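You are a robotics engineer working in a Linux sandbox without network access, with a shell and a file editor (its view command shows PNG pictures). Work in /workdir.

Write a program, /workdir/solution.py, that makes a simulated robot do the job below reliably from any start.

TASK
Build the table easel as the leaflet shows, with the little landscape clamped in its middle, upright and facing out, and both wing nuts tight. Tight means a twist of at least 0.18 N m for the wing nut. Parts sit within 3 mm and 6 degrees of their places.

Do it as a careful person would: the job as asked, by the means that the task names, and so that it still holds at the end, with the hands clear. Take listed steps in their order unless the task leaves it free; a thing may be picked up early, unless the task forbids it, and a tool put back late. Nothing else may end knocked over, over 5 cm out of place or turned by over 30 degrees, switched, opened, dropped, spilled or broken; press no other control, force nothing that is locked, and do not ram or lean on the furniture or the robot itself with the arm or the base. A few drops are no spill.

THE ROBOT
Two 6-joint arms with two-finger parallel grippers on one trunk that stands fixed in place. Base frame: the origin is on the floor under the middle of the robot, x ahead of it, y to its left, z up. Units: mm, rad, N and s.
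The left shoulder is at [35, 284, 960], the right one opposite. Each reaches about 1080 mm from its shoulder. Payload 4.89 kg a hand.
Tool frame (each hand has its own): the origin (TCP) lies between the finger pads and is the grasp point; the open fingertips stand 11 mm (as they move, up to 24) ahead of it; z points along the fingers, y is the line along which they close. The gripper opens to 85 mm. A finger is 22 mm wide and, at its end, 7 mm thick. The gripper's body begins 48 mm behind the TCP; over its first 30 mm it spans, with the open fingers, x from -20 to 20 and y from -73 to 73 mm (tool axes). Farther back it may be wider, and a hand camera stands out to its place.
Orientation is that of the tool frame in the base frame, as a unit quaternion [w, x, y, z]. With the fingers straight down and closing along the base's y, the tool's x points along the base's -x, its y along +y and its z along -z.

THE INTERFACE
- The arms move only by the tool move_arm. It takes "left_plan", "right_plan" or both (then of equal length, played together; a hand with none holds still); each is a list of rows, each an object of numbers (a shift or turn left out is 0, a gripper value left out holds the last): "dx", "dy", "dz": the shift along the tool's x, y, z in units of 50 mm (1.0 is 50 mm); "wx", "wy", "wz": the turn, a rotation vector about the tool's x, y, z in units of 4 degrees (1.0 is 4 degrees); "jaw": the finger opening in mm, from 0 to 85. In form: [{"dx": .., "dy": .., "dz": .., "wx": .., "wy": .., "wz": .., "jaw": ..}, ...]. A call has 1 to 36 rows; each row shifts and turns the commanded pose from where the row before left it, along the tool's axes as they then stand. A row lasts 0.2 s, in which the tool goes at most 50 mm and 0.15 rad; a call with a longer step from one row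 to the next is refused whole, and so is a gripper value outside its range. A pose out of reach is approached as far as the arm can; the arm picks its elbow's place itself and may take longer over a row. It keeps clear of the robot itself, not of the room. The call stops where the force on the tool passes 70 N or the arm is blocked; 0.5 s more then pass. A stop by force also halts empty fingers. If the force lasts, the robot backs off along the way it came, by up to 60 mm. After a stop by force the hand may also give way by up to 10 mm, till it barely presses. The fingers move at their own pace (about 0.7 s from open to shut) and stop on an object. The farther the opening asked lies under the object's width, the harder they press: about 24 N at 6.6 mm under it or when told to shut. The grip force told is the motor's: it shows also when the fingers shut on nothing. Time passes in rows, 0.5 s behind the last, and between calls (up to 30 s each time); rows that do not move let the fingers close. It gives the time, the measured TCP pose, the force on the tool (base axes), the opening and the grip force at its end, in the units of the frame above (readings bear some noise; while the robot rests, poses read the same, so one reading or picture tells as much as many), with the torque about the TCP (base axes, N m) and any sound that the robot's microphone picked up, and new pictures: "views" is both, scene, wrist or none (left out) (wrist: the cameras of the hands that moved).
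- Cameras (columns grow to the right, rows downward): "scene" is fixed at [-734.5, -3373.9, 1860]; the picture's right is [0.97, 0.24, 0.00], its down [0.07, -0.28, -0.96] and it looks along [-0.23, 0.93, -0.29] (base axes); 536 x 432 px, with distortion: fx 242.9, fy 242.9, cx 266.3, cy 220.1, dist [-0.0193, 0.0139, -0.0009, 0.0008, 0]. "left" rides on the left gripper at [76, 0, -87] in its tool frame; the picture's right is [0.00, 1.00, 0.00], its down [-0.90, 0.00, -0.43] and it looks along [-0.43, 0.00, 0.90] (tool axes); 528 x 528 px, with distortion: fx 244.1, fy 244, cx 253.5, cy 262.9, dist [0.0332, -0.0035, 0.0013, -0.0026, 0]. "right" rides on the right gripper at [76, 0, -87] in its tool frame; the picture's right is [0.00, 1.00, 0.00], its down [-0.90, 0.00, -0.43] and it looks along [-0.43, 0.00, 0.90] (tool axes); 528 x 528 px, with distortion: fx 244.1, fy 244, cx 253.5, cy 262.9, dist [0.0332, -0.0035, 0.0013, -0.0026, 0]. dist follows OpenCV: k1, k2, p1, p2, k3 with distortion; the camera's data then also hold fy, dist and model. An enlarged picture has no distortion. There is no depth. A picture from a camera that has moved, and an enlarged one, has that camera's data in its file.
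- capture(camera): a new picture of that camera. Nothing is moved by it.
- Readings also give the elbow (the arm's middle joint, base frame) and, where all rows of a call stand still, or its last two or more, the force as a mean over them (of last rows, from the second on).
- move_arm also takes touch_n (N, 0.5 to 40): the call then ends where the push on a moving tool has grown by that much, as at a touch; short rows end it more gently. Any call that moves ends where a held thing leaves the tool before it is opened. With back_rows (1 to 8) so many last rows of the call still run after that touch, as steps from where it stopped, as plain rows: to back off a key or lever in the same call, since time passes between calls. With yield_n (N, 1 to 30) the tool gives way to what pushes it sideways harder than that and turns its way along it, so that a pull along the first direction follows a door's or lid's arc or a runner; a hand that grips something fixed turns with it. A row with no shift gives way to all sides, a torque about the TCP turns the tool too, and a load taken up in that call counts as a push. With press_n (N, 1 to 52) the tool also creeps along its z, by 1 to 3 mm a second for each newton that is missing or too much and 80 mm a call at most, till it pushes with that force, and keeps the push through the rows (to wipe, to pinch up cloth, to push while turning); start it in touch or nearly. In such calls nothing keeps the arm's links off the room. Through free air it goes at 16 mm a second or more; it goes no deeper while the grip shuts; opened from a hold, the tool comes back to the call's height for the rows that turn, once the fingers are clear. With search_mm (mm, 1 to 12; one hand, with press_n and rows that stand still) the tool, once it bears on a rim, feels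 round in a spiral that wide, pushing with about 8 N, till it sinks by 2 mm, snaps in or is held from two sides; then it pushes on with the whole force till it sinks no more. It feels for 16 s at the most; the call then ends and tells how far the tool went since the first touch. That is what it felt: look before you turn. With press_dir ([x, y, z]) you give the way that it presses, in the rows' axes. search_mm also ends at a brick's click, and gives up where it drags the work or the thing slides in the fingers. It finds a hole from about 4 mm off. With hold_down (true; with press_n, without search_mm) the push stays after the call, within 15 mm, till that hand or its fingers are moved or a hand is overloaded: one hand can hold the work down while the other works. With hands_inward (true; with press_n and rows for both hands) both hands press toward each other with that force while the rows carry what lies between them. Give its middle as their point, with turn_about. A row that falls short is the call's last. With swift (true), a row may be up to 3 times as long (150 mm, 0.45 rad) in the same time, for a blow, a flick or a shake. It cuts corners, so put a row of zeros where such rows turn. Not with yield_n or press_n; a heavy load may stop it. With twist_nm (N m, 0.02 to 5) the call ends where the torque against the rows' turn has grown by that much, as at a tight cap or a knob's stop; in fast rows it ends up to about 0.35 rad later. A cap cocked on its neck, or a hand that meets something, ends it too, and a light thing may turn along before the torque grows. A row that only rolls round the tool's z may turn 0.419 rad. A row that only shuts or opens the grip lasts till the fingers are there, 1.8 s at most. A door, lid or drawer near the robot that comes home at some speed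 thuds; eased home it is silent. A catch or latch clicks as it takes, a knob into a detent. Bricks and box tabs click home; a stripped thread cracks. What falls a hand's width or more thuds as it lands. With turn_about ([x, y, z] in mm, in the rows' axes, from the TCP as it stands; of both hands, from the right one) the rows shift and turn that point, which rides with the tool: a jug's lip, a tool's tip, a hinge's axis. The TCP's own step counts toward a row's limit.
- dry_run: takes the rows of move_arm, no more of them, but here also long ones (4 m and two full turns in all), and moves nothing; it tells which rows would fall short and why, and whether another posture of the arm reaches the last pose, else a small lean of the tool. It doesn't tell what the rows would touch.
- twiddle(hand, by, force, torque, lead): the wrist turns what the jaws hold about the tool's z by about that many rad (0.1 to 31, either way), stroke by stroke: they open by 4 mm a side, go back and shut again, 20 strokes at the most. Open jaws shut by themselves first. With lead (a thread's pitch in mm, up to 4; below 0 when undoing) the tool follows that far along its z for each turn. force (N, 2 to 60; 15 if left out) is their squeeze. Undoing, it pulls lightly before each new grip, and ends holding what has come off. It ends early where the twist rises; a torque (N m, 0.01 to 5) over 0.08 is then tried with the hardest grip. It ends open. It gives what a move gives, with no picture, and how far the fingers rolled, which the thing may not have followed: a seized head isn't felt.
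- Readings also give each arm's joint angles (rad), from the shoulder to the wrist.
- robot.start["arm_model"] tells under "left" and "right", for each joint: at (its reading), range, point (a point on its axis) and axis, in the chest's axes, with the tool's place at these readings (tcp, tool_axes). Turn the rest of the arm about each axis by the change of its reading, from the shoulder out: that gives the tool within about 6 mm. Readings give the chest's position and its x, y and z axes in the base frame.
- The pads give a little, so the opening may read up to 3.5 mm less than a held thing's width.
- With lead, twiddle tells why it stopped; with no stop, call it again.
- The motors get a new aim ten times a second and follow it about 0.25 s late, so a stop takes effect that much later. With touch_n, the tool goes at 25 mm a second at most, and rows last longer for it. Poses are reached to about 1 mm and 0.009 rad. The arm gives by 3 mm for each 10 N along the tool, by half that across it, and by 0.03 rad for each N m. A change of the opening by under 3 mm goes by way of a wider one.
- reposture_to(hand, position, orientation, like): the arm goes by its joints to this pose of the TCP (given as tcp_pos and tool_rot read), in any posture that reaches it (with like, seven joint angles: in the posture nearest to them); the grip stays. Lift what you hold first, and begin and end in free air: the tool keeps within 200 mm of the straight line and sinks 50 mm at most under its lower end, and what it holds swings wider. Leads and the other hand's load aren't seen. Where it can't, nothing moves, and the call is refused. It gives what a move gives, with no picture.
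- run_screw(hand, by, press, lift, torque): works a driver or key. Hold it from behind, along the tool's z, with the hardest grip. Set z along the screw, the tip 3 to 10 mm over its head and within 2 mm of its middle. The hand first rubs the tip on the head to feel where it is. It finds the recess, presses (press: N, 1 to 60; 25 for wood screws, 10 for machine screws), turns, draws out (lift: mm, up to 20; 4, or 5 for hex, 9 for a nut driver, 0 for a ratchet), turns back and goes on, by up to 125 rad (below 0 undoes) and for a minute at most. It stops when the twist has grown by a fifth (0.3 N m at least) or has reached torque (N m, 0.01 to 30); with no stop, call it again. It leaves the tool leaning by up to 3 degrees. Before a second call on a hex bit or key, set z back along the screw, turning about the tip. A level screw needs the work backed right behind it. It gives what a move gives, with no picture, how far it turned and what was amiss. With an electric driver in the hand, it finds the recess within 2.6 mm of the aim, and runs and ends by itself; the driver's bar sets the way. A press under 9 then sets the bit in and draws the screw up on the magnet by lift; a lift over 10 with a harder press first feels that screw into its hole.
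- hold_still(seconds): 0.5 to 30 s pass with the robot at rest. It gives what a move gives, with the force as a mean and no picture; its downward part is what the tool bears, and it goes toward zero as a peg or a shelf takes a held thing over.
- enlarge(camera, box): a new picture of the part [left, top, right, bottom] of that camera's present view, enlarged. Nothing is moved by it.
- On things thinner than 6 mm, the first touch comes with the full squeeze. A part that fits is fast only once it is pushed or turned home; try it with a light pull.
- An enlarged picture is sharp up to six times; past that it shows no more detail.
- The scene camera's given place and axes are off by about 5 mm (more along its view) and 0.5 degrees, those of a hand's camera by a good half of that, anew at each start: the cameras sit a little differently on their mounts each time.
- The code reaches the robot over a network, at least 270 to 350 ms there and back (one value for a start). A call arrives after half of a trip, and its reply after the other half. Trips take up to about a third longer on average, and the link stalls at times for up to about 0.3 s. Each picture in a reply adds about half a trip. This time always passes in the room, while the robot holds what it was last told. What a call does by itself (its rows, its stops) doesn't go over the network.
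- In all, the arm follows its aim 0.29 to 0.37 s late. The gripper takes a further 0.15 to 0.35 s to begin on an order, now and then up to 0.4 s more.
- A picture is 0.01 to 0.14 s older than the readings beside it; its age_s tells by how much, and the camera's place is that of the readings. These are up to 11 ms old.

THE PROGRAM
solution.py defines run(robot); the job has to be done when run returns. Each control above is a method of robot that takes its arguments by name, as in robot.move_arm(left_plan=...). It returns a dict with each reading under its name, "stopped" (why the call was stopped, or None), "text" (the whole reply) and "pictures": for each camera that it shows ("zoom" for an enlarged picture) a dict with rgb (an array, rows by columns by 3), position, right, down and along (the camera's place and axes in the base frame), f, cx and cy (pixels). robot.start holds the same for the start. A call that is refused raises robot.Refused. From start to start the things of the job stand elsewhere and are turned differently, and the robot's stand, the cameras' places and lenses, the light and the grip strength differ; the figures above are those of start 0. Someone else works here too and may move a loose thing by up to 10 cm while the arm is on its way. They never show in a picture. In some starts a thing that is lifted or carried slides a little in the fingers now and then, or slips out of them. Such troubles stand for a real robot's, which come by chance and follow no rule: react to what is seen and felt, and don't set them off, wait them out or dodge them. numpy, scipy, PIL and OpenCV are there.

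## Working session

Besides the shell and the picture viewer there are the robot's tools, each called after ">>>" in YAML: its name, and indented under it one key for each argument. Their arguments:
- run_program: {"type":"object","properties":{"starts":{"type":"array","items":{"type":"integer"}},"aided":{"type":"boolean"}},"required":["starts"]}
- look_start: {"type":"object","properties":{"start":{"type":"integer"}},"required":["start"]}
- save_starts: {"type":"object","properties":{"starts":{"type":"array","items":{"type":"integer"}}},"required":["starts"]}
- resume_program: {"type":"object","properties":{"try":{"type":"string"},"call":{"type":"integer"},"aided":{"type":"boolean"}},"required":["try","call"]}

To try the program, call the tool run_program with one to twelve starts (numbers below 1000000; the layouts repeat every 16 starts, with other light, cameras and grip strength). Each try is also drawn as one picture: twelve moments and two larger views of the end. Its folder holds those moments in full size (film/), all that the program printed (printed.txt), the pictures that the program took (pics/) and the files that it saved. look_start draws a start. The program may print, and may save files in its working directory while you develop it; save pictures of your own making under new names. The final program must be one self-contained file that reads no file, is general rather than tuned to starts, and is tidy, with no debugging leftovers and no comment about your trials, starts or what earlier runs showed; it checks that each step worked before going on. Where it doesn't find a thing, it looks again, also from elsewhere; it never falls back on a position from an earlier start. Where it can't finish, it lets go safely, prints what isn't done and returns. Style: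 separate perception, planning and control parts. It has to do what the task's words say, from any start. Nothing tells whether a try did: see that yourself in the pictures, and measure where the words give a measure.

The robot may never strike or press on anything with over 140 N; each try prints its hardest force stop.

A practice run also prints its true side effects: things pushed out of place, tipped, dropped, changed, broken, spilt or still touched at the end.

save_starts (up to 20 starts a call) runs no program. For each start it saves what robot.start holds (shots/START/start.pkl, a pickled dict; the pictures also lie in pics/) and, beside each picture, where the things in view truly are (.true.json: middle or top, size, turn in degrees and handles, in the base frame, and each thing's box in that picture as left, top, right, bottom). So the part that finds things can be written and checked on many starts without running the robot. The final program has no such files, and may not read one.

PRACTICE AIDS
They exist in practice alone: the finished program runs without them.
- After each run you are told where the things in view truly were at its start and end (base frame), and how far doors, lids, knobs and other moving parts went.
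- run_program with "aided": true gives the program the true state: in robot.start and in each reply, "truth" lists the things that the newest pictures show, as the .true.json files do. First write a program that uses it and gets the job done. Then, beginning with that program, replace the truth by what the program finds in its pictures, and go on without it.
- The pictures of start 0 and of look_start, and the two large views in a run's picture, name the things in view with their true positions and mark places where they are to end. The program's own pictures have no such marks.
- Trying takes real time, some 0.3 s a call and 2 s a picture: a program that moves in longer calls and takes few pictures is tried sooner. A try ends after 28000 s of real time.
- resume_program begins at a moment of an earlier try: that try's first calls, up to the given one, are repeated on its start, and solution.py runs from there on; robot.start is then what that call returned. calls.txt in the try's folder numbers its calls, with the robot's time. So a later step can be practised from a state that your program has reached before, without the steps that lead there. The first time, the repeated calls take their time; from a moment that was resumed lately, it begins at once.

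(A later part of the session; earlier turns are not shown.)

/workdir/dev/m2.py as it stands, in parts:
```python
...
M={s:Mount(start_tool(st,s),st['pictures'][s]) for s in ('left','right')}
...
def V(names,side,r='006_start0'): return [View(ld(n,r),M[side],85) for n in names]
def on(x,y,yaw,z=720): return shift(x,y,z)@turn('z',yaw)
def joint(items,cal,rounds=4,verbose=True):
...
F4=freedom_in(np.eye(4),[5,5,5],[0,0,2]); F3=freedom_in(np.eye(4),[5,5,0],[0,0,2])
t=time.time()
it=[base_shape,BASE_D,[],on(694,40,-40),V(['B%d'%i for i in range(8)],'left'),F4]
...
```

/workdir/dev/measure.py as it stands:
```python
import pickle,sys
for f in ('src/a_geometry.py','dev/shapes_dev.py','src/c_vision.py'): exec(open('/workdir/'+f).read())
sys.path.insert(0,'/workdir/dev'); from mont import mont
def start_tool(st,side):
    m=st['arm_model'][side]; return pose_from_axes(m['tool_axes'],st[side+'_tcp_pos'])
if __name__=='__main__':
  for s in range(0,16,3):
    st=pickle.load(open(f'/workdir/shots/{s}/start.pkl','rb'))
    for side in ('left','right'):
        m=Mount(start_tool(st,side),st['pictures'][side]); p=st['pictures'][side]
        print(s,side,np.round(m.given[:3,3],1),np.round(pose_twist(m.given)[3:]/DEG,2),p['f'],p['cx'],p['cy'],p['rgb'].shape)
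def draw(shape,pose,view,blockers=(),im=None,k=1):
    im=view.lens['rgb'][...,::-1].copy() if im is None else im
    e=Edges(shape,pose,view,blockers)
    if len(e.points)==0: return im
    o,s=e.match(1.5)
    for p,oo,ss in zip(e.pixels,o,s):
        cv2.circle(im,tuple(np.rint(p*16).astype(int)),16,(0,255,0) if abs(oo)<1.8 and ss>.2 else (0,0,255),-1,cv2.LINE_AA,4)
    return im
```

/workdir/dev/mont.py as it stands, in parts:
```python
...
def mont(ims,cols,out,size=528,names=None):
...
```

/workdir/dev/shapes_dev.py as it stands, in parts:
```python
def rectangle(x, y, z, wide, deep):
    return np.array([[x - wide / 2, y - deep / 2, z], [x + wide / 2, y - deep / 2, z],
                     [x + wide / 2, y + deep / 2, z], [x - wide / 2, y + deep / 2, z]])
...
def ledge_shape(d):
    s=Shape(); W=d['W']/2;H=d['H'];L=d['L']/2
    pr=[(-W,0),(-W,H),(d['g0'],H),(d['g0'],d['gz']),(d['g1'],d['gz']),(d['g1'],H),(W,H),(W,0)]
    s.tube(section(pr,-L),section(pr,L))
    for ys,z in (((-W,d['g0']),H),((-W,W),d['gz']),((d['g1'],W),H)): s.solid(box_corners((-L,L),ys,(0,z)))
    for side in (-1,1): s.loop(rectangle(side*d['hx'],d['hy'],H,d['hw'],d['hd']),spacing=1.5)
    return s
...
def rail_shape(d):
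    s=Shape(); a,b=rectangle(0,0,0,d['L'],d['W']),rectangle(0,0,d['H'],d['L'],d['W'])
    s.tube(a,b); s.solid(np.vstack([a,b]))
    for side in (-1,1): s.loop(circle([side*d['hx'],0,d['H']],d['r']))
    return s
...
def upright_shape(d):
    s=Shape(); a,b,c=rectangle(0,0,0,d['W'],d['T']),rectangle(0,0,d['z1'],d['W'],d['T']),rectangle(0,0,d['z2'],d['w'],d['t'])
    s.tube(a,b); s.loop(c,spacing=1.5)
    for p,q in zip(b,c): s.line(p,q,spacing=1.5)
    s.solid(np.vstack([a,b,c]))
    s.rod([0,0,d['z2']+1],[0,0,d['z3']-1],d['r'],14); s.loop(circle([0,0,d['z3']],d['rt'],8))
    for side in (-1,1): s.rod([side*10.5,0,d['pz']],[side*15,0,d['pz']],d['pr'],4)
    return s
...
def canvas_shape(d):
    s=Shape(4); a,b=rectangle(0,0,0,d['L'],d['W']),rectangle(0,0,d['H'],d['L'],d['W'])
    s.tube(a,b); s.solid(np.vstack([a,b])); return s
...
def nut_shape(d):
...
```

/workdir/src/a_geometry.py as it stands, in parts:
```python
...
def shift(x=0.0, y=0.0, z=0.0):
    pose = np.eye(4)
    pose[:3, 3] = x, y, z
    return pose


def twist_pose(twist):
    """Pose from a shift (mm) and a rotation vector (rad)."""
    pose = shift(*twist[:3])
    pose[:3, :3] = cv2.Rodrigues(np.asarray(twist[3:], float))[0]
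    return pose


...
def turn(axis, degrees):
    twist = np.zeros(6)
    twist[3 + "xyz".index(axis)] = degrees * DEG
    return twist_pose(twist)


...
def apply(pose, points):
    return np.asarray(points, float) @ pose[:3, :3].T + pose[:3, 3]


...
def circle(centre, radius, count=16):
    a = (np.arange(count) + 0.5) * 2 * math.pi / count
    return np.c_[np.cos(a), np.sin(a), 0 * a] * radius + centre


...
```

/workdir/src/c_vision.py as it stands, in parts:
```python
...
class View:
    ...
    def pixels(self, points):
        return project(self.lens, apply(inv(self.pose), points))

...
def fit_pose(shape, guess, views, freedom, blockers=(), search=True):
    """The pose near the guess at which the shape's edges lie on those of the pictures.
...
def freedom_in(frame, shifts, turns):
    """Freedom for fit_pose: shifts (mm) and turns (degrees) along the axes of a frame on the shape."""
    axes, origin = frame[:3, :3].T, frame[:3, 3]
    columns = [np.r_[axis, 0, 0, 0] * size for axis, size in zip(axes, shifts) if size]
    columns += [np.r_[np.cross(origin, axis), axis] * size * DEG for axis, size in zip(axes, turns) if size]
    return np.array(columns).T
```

View /workdir/pics/t.png

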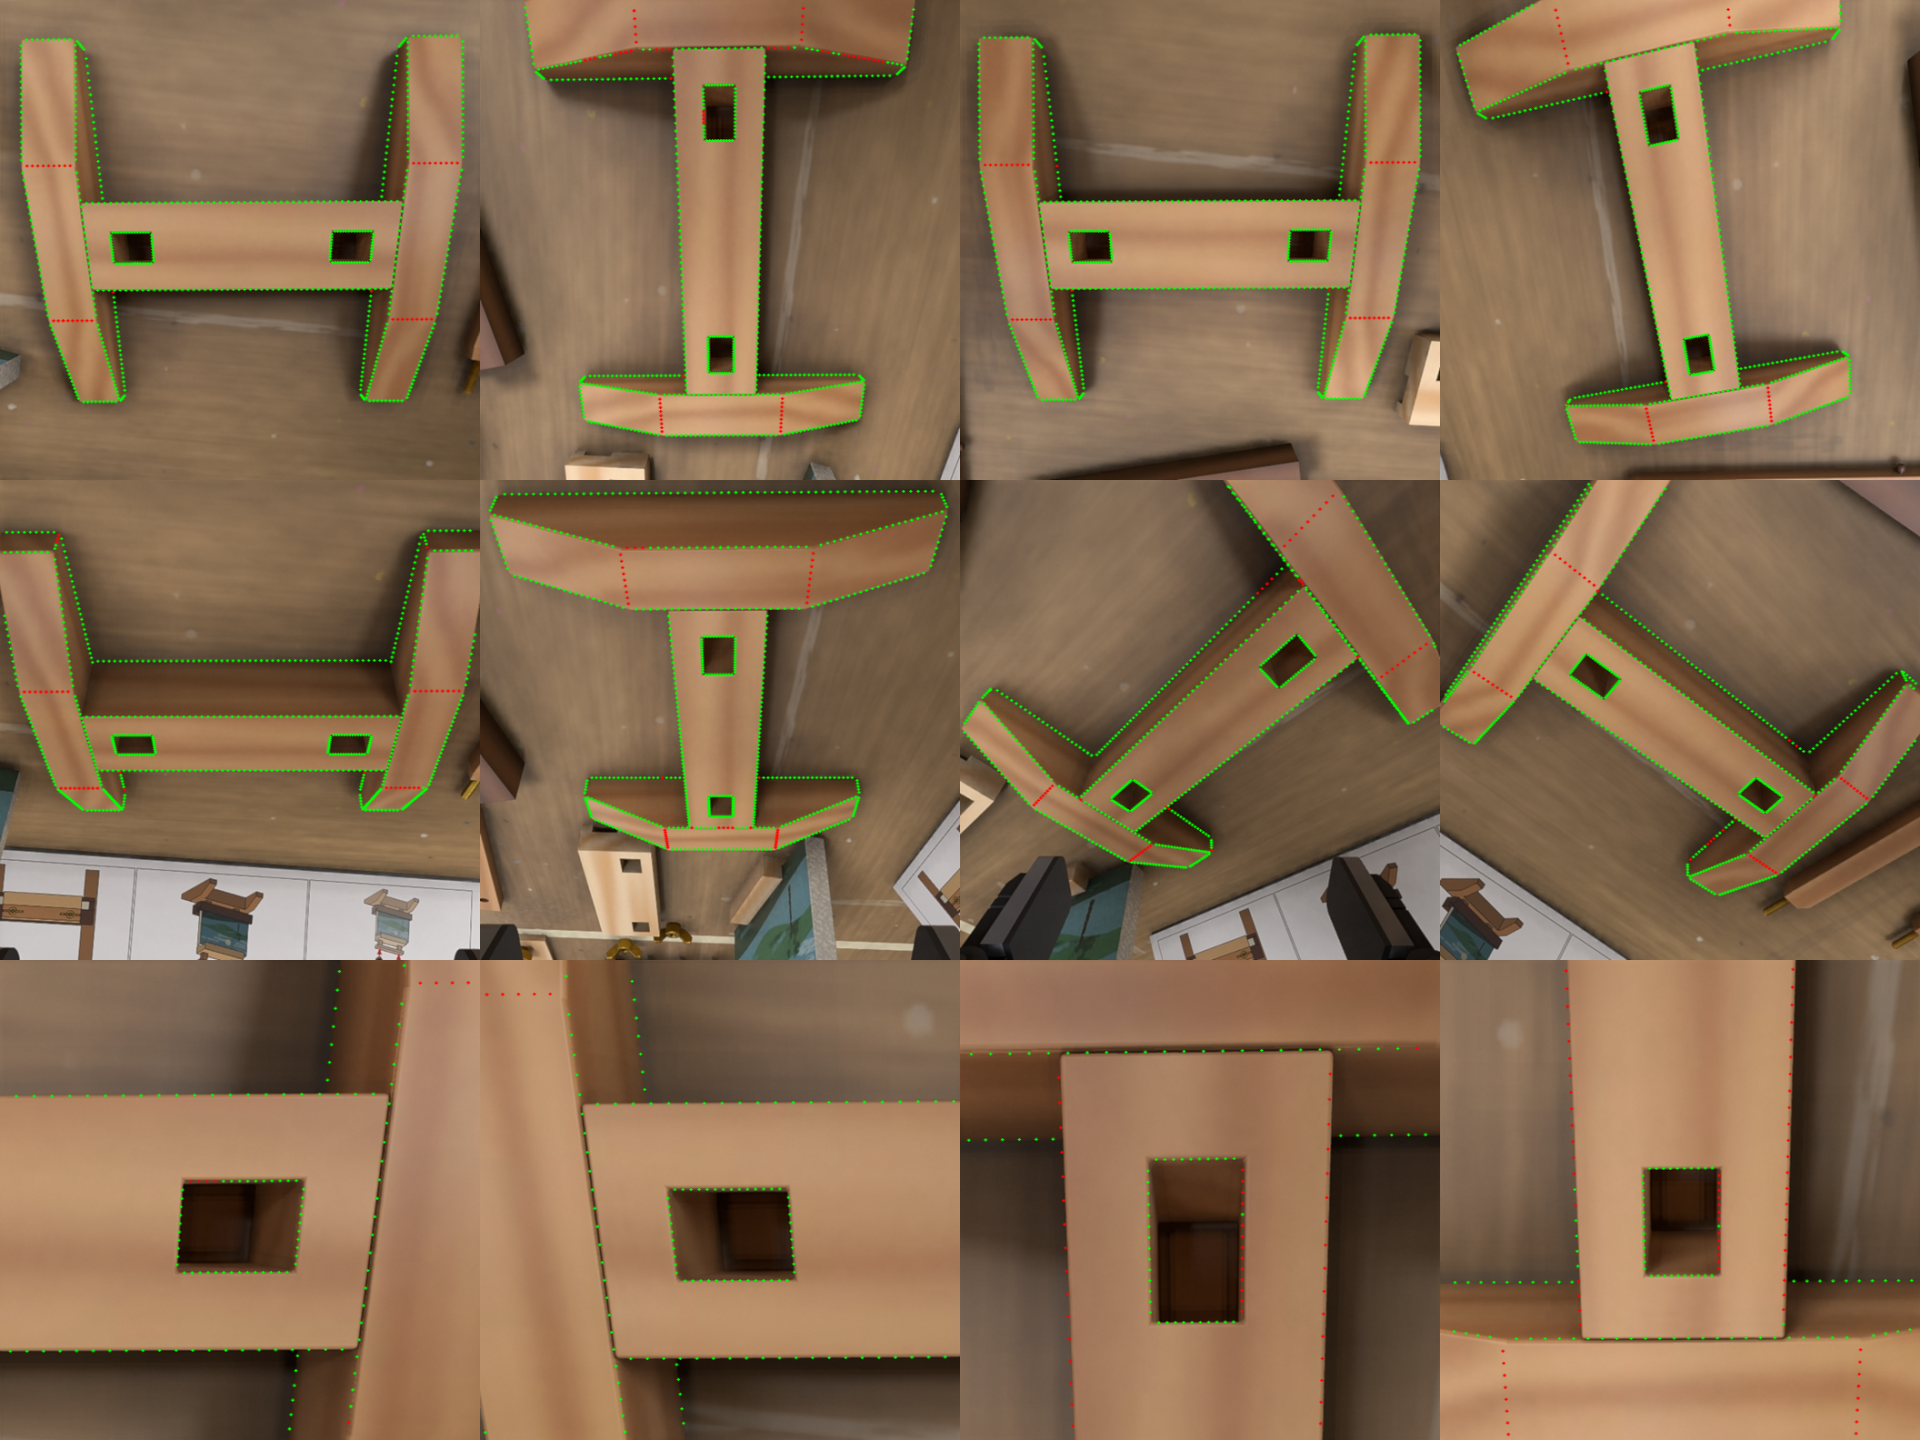

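```bash
cd /workdir; python3 - <<'E'
s=open('dev/m2.py').read()
s=s[:s.index("t=time.time()")]
open('dev/m2lib.py','w').write(s)
E
cat > dev/m3.py <<'E'
exec(open('/workdir/dev/m2lib.py').read())
M['left'].correction=twist_pose([1.7,-2.37,-5.28,.081*DEG,-.369*DEG,-.033*DEG])
FU=freedom_in(np.eye(4),[5,5,5],[0,2,0])
up=[upright_shape,UP_D,[],on(537,112,-49,727)@turn('x',-90)@shift(0,0,-133.5),V(['U0','U1','U2','U3','Uf0','Uf1','Uf2','Ut0','Ut1','Ut2'],'left')+V(['up_top','up_foot','up_foot_s','up_top_s'],'left','004_start0'),FU]
up[3]=fit_pose(upright_shape(UP_D),up[3],up[4][:4],FU)
led=[ledge_shape,LEDGE_D,[],on(562,-71,-30),V(['D0','D1','D2'],'left')+V(['ledge_top','ledge_h','ledge_end'],'left','004_start0'),F4]
led[3]=fit_pose(ledge_shape(LEDGE_D),led[3],led[4][:3],F4)
up[2]=['W','T','z1','z2','z3','w','t','r','pz','pr']; led[2]=['W','H','L','g0','g1','gz','hx','hy','hw','hd']
joint([up,led],[],8)
cl=[clamp_shape,CLAMP_D,[],on(802,-156,-43),V(['C0','C1','C2','C3','C4','Ce'],'right')+V(['clamp_top','clamp_h'],'right','004_start0'),F4]
ra=[rail_shape,RAIL_D,[],on(703,-225,-51),V(['rail_top'],'right','004_start0')+V(['H1','H2'],'right'),F4]
ca=[canvas_shape,CANVAS_D,[],on(897,-72,-56,726),V(['K0','K1','K3','K4'],'right')+V(['canvas_front'],'right','004_start0'),F4]
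joint([cl],[M['right']],5)
cl[2]=['W','H','g0','g1','gz','hx','hy','hw','hd']; joint([cl],[M['right']],5)
ra[3]=fit_pose(rail_shape(RAIL_D),ra[3],ra[4],F3); ra[5]=F3; ra[2]=['L','W','hx','r']
ca[3]=fit_pose(canvas_shape(CANVAS_D),ca[3],ca[4],F4); ca[2]=['L','W','H']
nu=[nut_shape,NUT_D,[],on(898,-264,57),V(['N0','N1','N3','N4'],'right')+V(['nut_top','nut_side'],'right','004_start0'),F4]
nu[3]=fit_pose(nut_shape(NUT_D),nu[3],nu[4],F3); nu[2]=['R','h','ri','z0','z1','x2','z2','x3','z3','x4','x5','t']
joint([ra,ca,nu],[],8)
ims=[]
for it,idx in ((up,[1,5,10,13]),(led,[0,5]),(cl,[3,5]),(ra,[0]),(ca,[0,2]),(nu,[0,1,2,4,5])):
    ims+=[draw(it[0](it[1]),it[3],it[4][i]) for i in idx]
mont(ims,4,'/workdir/pics/t.png',450)
E
python3 dev/m3.py
```

```text
upright_shape [439.32  27.72 728.06] -48.78 {'W': 20.18, 'T': 13.78, 'z1': 231.14, 'z2': 239.57, 'z3': 266.22, 'w': 14.81, 't': 8.93, 'r': 2.8, 'pz': 57.02, 'pr': 2.91}
    view [-0.02  0.46] -0.11 agree 0.36;    view [-0.05  0.59] 0.12 agree 0.41;    view [-0.28  0.02] -0.2 agree 0.43;    view [0.23 0.53] 0.09 agree 0.33;    view [-0.24 -0.16] -0.11 agree 0.08;    view [0.03 0.08] 0.07 agree 0.14;    view [-0.17 -0.08] -0.0 agree 0.04;    view [-0.03  0.63] -0.02 agree 0.38;    view [0.25 0.11] -0.02 agree 0.37;    view [-0.51 -0.28] -0.17 agree 0.5;    view [-0.06  0.65] -0.01 agree 0.21;    view [0.08 0.67] 0.01 agree 0.04;    view [-0.78 -0.68] -0.01 agree 0.17;    view [-0.06 -0.21] -0.01 agree 0.47;
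ledge_shape [560.68 -71.1  721.06] -30.39 {'W': 52.72, 'H': 29.91, 'L': 199.73, 'g0': -19.74, 'g1': -2.36, 'gz': 15.47, 'hx': 55.1, 'hy': 8.53, 'hw': 21.41, 'hd': 14.68}
    view [0.   0.02] 0.03 agree 0.92;    view [-0.17 -0.07] 0.02 agree 0.91;    view [-0.11 -0.13] 0.08 agree 0.94;    view [ 0.25 -0.04] 0.03 agree 0.91;    view [0.12 0.13] 0.04 agree 0.45;    view [-0.1   0.09] 0.06 agree 0.83;
corr [ 6.84 -1.41 -0.9 ] [-0.202 -0.319  0.154]
clamp_shape [ 801.22 -156.77  719.81] -42.92 {}
    view [0.18 0.04] 0.03 agree 0.9;    view [0.03 0.2 ] 0.01 agree 0.97;    view [-0.07  0.1 ] -0.0 agree 0.97;    view [-0.1  -0.18] 0.04 agree 0.98;    view [0.09 0.04] -0.06 agree 0.77;    view [-0.03  0.21] -0.15 agree 0.77;    view [ 0.   -0.02] 0.01 agree 0.89;    view [-0.   -0.01] 0.01 agree 0.43;
corr [ 6.35 -1.24 -0.62] [-0.15  -0.211  0.151]
clamp_shape [ 801.3  -156.71  720.78] -42.87 {'W': 52.92, 'H': 22.99, 'g0': -18.46, 'g1': 0.18, 'gz': 6.51, 'hx': 55.0, 'hy': 10.46, 'hw': 21.39, 'hd': 15.14}
    view [0.18 0.01] 0.0 agree 0.97;    view [0.03 0.06] -0.0 agree 0.97;    view [-0.09  0.05] -0.0 agree 0.96;    view [-0.19 -0.18] 0.1 agree 0.98;    view [ 0.15 -0.02] -0.05 agree 0.88;    view [-0.03  0.15] -0.15 agree 0.92;    view [ 0.03 -0.06] 0.01 agree 0.97;    view [-0.01 -0.03] 0.03 agree 0.95;
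rail_shape [ 702.39 -225.27  720.  ] -51.5 {'L': 149.54, 'W': 23.78, 'hx': 54.99, 'r': 4.18}
    view [-0.17 -0.01] -0.01 agree 0.94;    view [ 0.2 -0.2] -0.08 agree 0.92;    view [0.06 0.19] 0.04 agree 0.94;
canvas_shape [896.34 -71.86 726.36] -56.05 {'L': 178.99, 'W': 15.87, 'H': 128.7}
    view [0.08 0.08] 0.08 agree 0.79;    view [-0.21  0.1 ] -0.03 agree 0.77;    view [-0.16  0.43] 0.1 agree 0.83;    view [-0.05 -0.13] -0.11 agree 0.85;    view [ 0.22 -0.35] 0.13 agree 0.88;
nut_shape [ 896.8  -264.19  720.34] 57.39 {'R': 7.47, 'h': 10.68, 'ri': 3.48, 'z0': 4.16, 'z1': 5.69, 'x2': 19.43, 'z2': 12.96, 'x3': 17.62, 'z3': 18.76, 'x4': 12.09, 'x5': 4.9, 't': 3.23}
    view [ 0.04 -0.01] -0.02 agree 0.72;    view [-0.04 -0.07] 0.04 agree 0.78;    view [0.11 0.17] -0.06 agree 0.55;    view [-0.21 -0.27] 0.02 agree 0.59;    view [-0.05  0.02] 0.03 agree 0.64;    view [0.1  0.34] 0.01 agree 0.52;
```

View /workdir/pics/t.png

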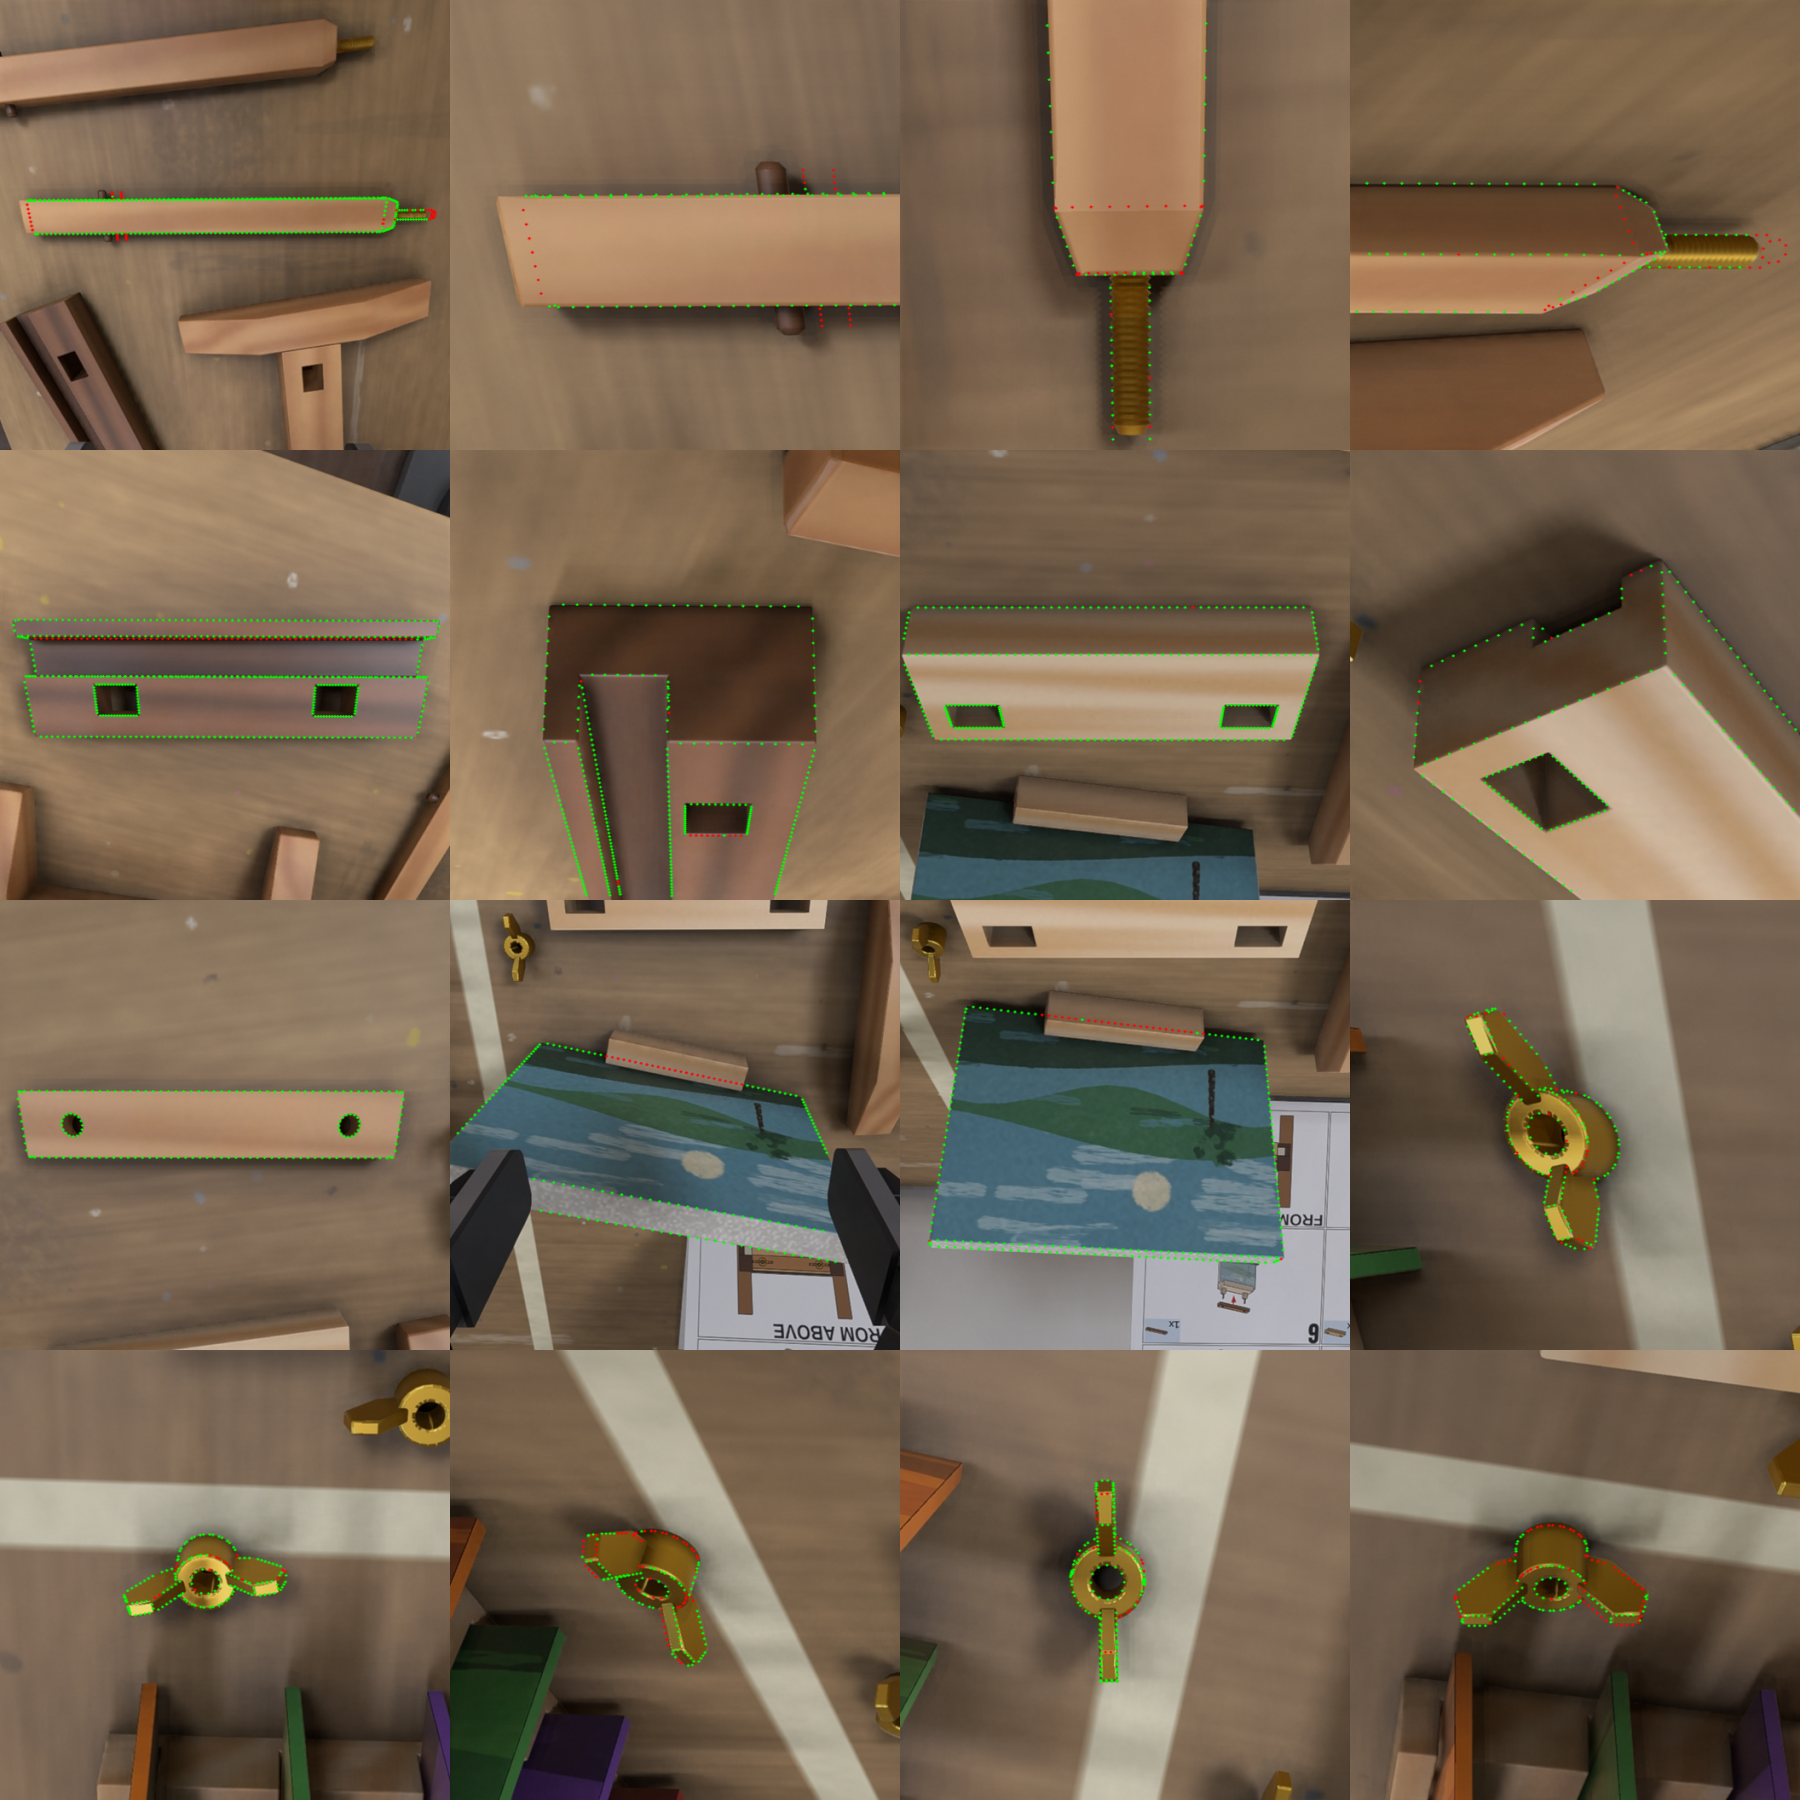

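```bash
cd /workdir; cat > dev/m4.py <<'E'
exec(open('/workdir/dev/m2lib.py').read())
M['left'].correction=twist_pose([1.7,-2.37,-5.28,.081*DEG,-.369*DEG,-.033*DEG])
FU=freedom_in(np.eye(4),[5,5,5],[0,2,0])
UP_D.update(z1=235.5,z2=244,z3=267,w=14.8,t=8.9,pz=55)
up=[upright_shape,UP_D,[],on(537,112,-49,727)@turn('x',-90)@shift(0,0,-133.5),V(['U0','U1','U2','U3','Uf0','Uf1','Uf2','Ut0','Ut1','Ut2'],'left')+V(['up_top','up_foot','up_foot_s','up_top_s'],'left','004_start0'),FU]
up[3]=fit_pose(upright_shape(UP_D),up[3],up[4][:4],FU)
up[2]=['W','T','z1','z2','z3','w','t','r','pz','pr']
joint([up],[],8)
ims=[draw(up[0](up[1]),up[3],up[4][i]) for i in (5,10,12,13)]
P=on(692.31,39.59,-39.78,720.25)
for v in V(['Bm0','Bn0','Bm1','Bn1'],'left'):
    im=v.lens['rgb'][...,::-1].copy(); im=np.clip((im/255.)**0.5*255,0,255).astype(np.uint8)
    for z,c in ((42,(0,255,0)),(12,(255,0,0)),(8,(0,255,255)),(4,(0,0,255))):
        for sd in (-1,1):
            for p in v.pixels(apply(P,rectangle(sd*55.1,0.2,z,20.5,14.5))): cv2.circle(im,tuple(np.rint(p*16).astype(int)),16,c,-1,cv2.LINE_AA,4)
    ims.append(im[130:400,130:400])
mont(ims,4,'/workdir/pics/t.png',450)
E
python3 dev/m4.py
```

```text
upright_shape [435.56  24.42 728.07] -48.77 {'W': 20.13, 'T': 13.85, 'z1': 236.66, 'z2': 244.64, 'z3': 267.15, 'w': 14.49, 't': 8.8, 'r': 2.82, 'pz': 55.85, 'pr': 2.87}
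    view [-0.02  0.33] -0.12 agree 0.6;    view [-0.05  0.43] 0.13 agree 0.63;    view [-0.12  0.18] -0.24 agree 0.73;    view [0.23 0.54] 0.1 agree 0.52;    view [-0.24 -0.66] -0.11 agree 0.16;    view [ 0.04 -0.03] 0.05 agree 0.43;    view [0.56 0.56] -0.1 agree 0.3;    view [-0.03  0.76] -0.02 agree 0.36;    view [0.3  0.24] -0.03 agree 0.32;    view [-0.42 -0.2 ] -0.17 agree 0.83;    view [-0.04  0.49] -0.02 agree 0.52;    view [0.08 0.41] 0.01 agree 0.49;    view [-0.46 -0.46] -0.06 agree 0.37;    view [-0.1  -0.24] -0.02 agree 0.57;
```

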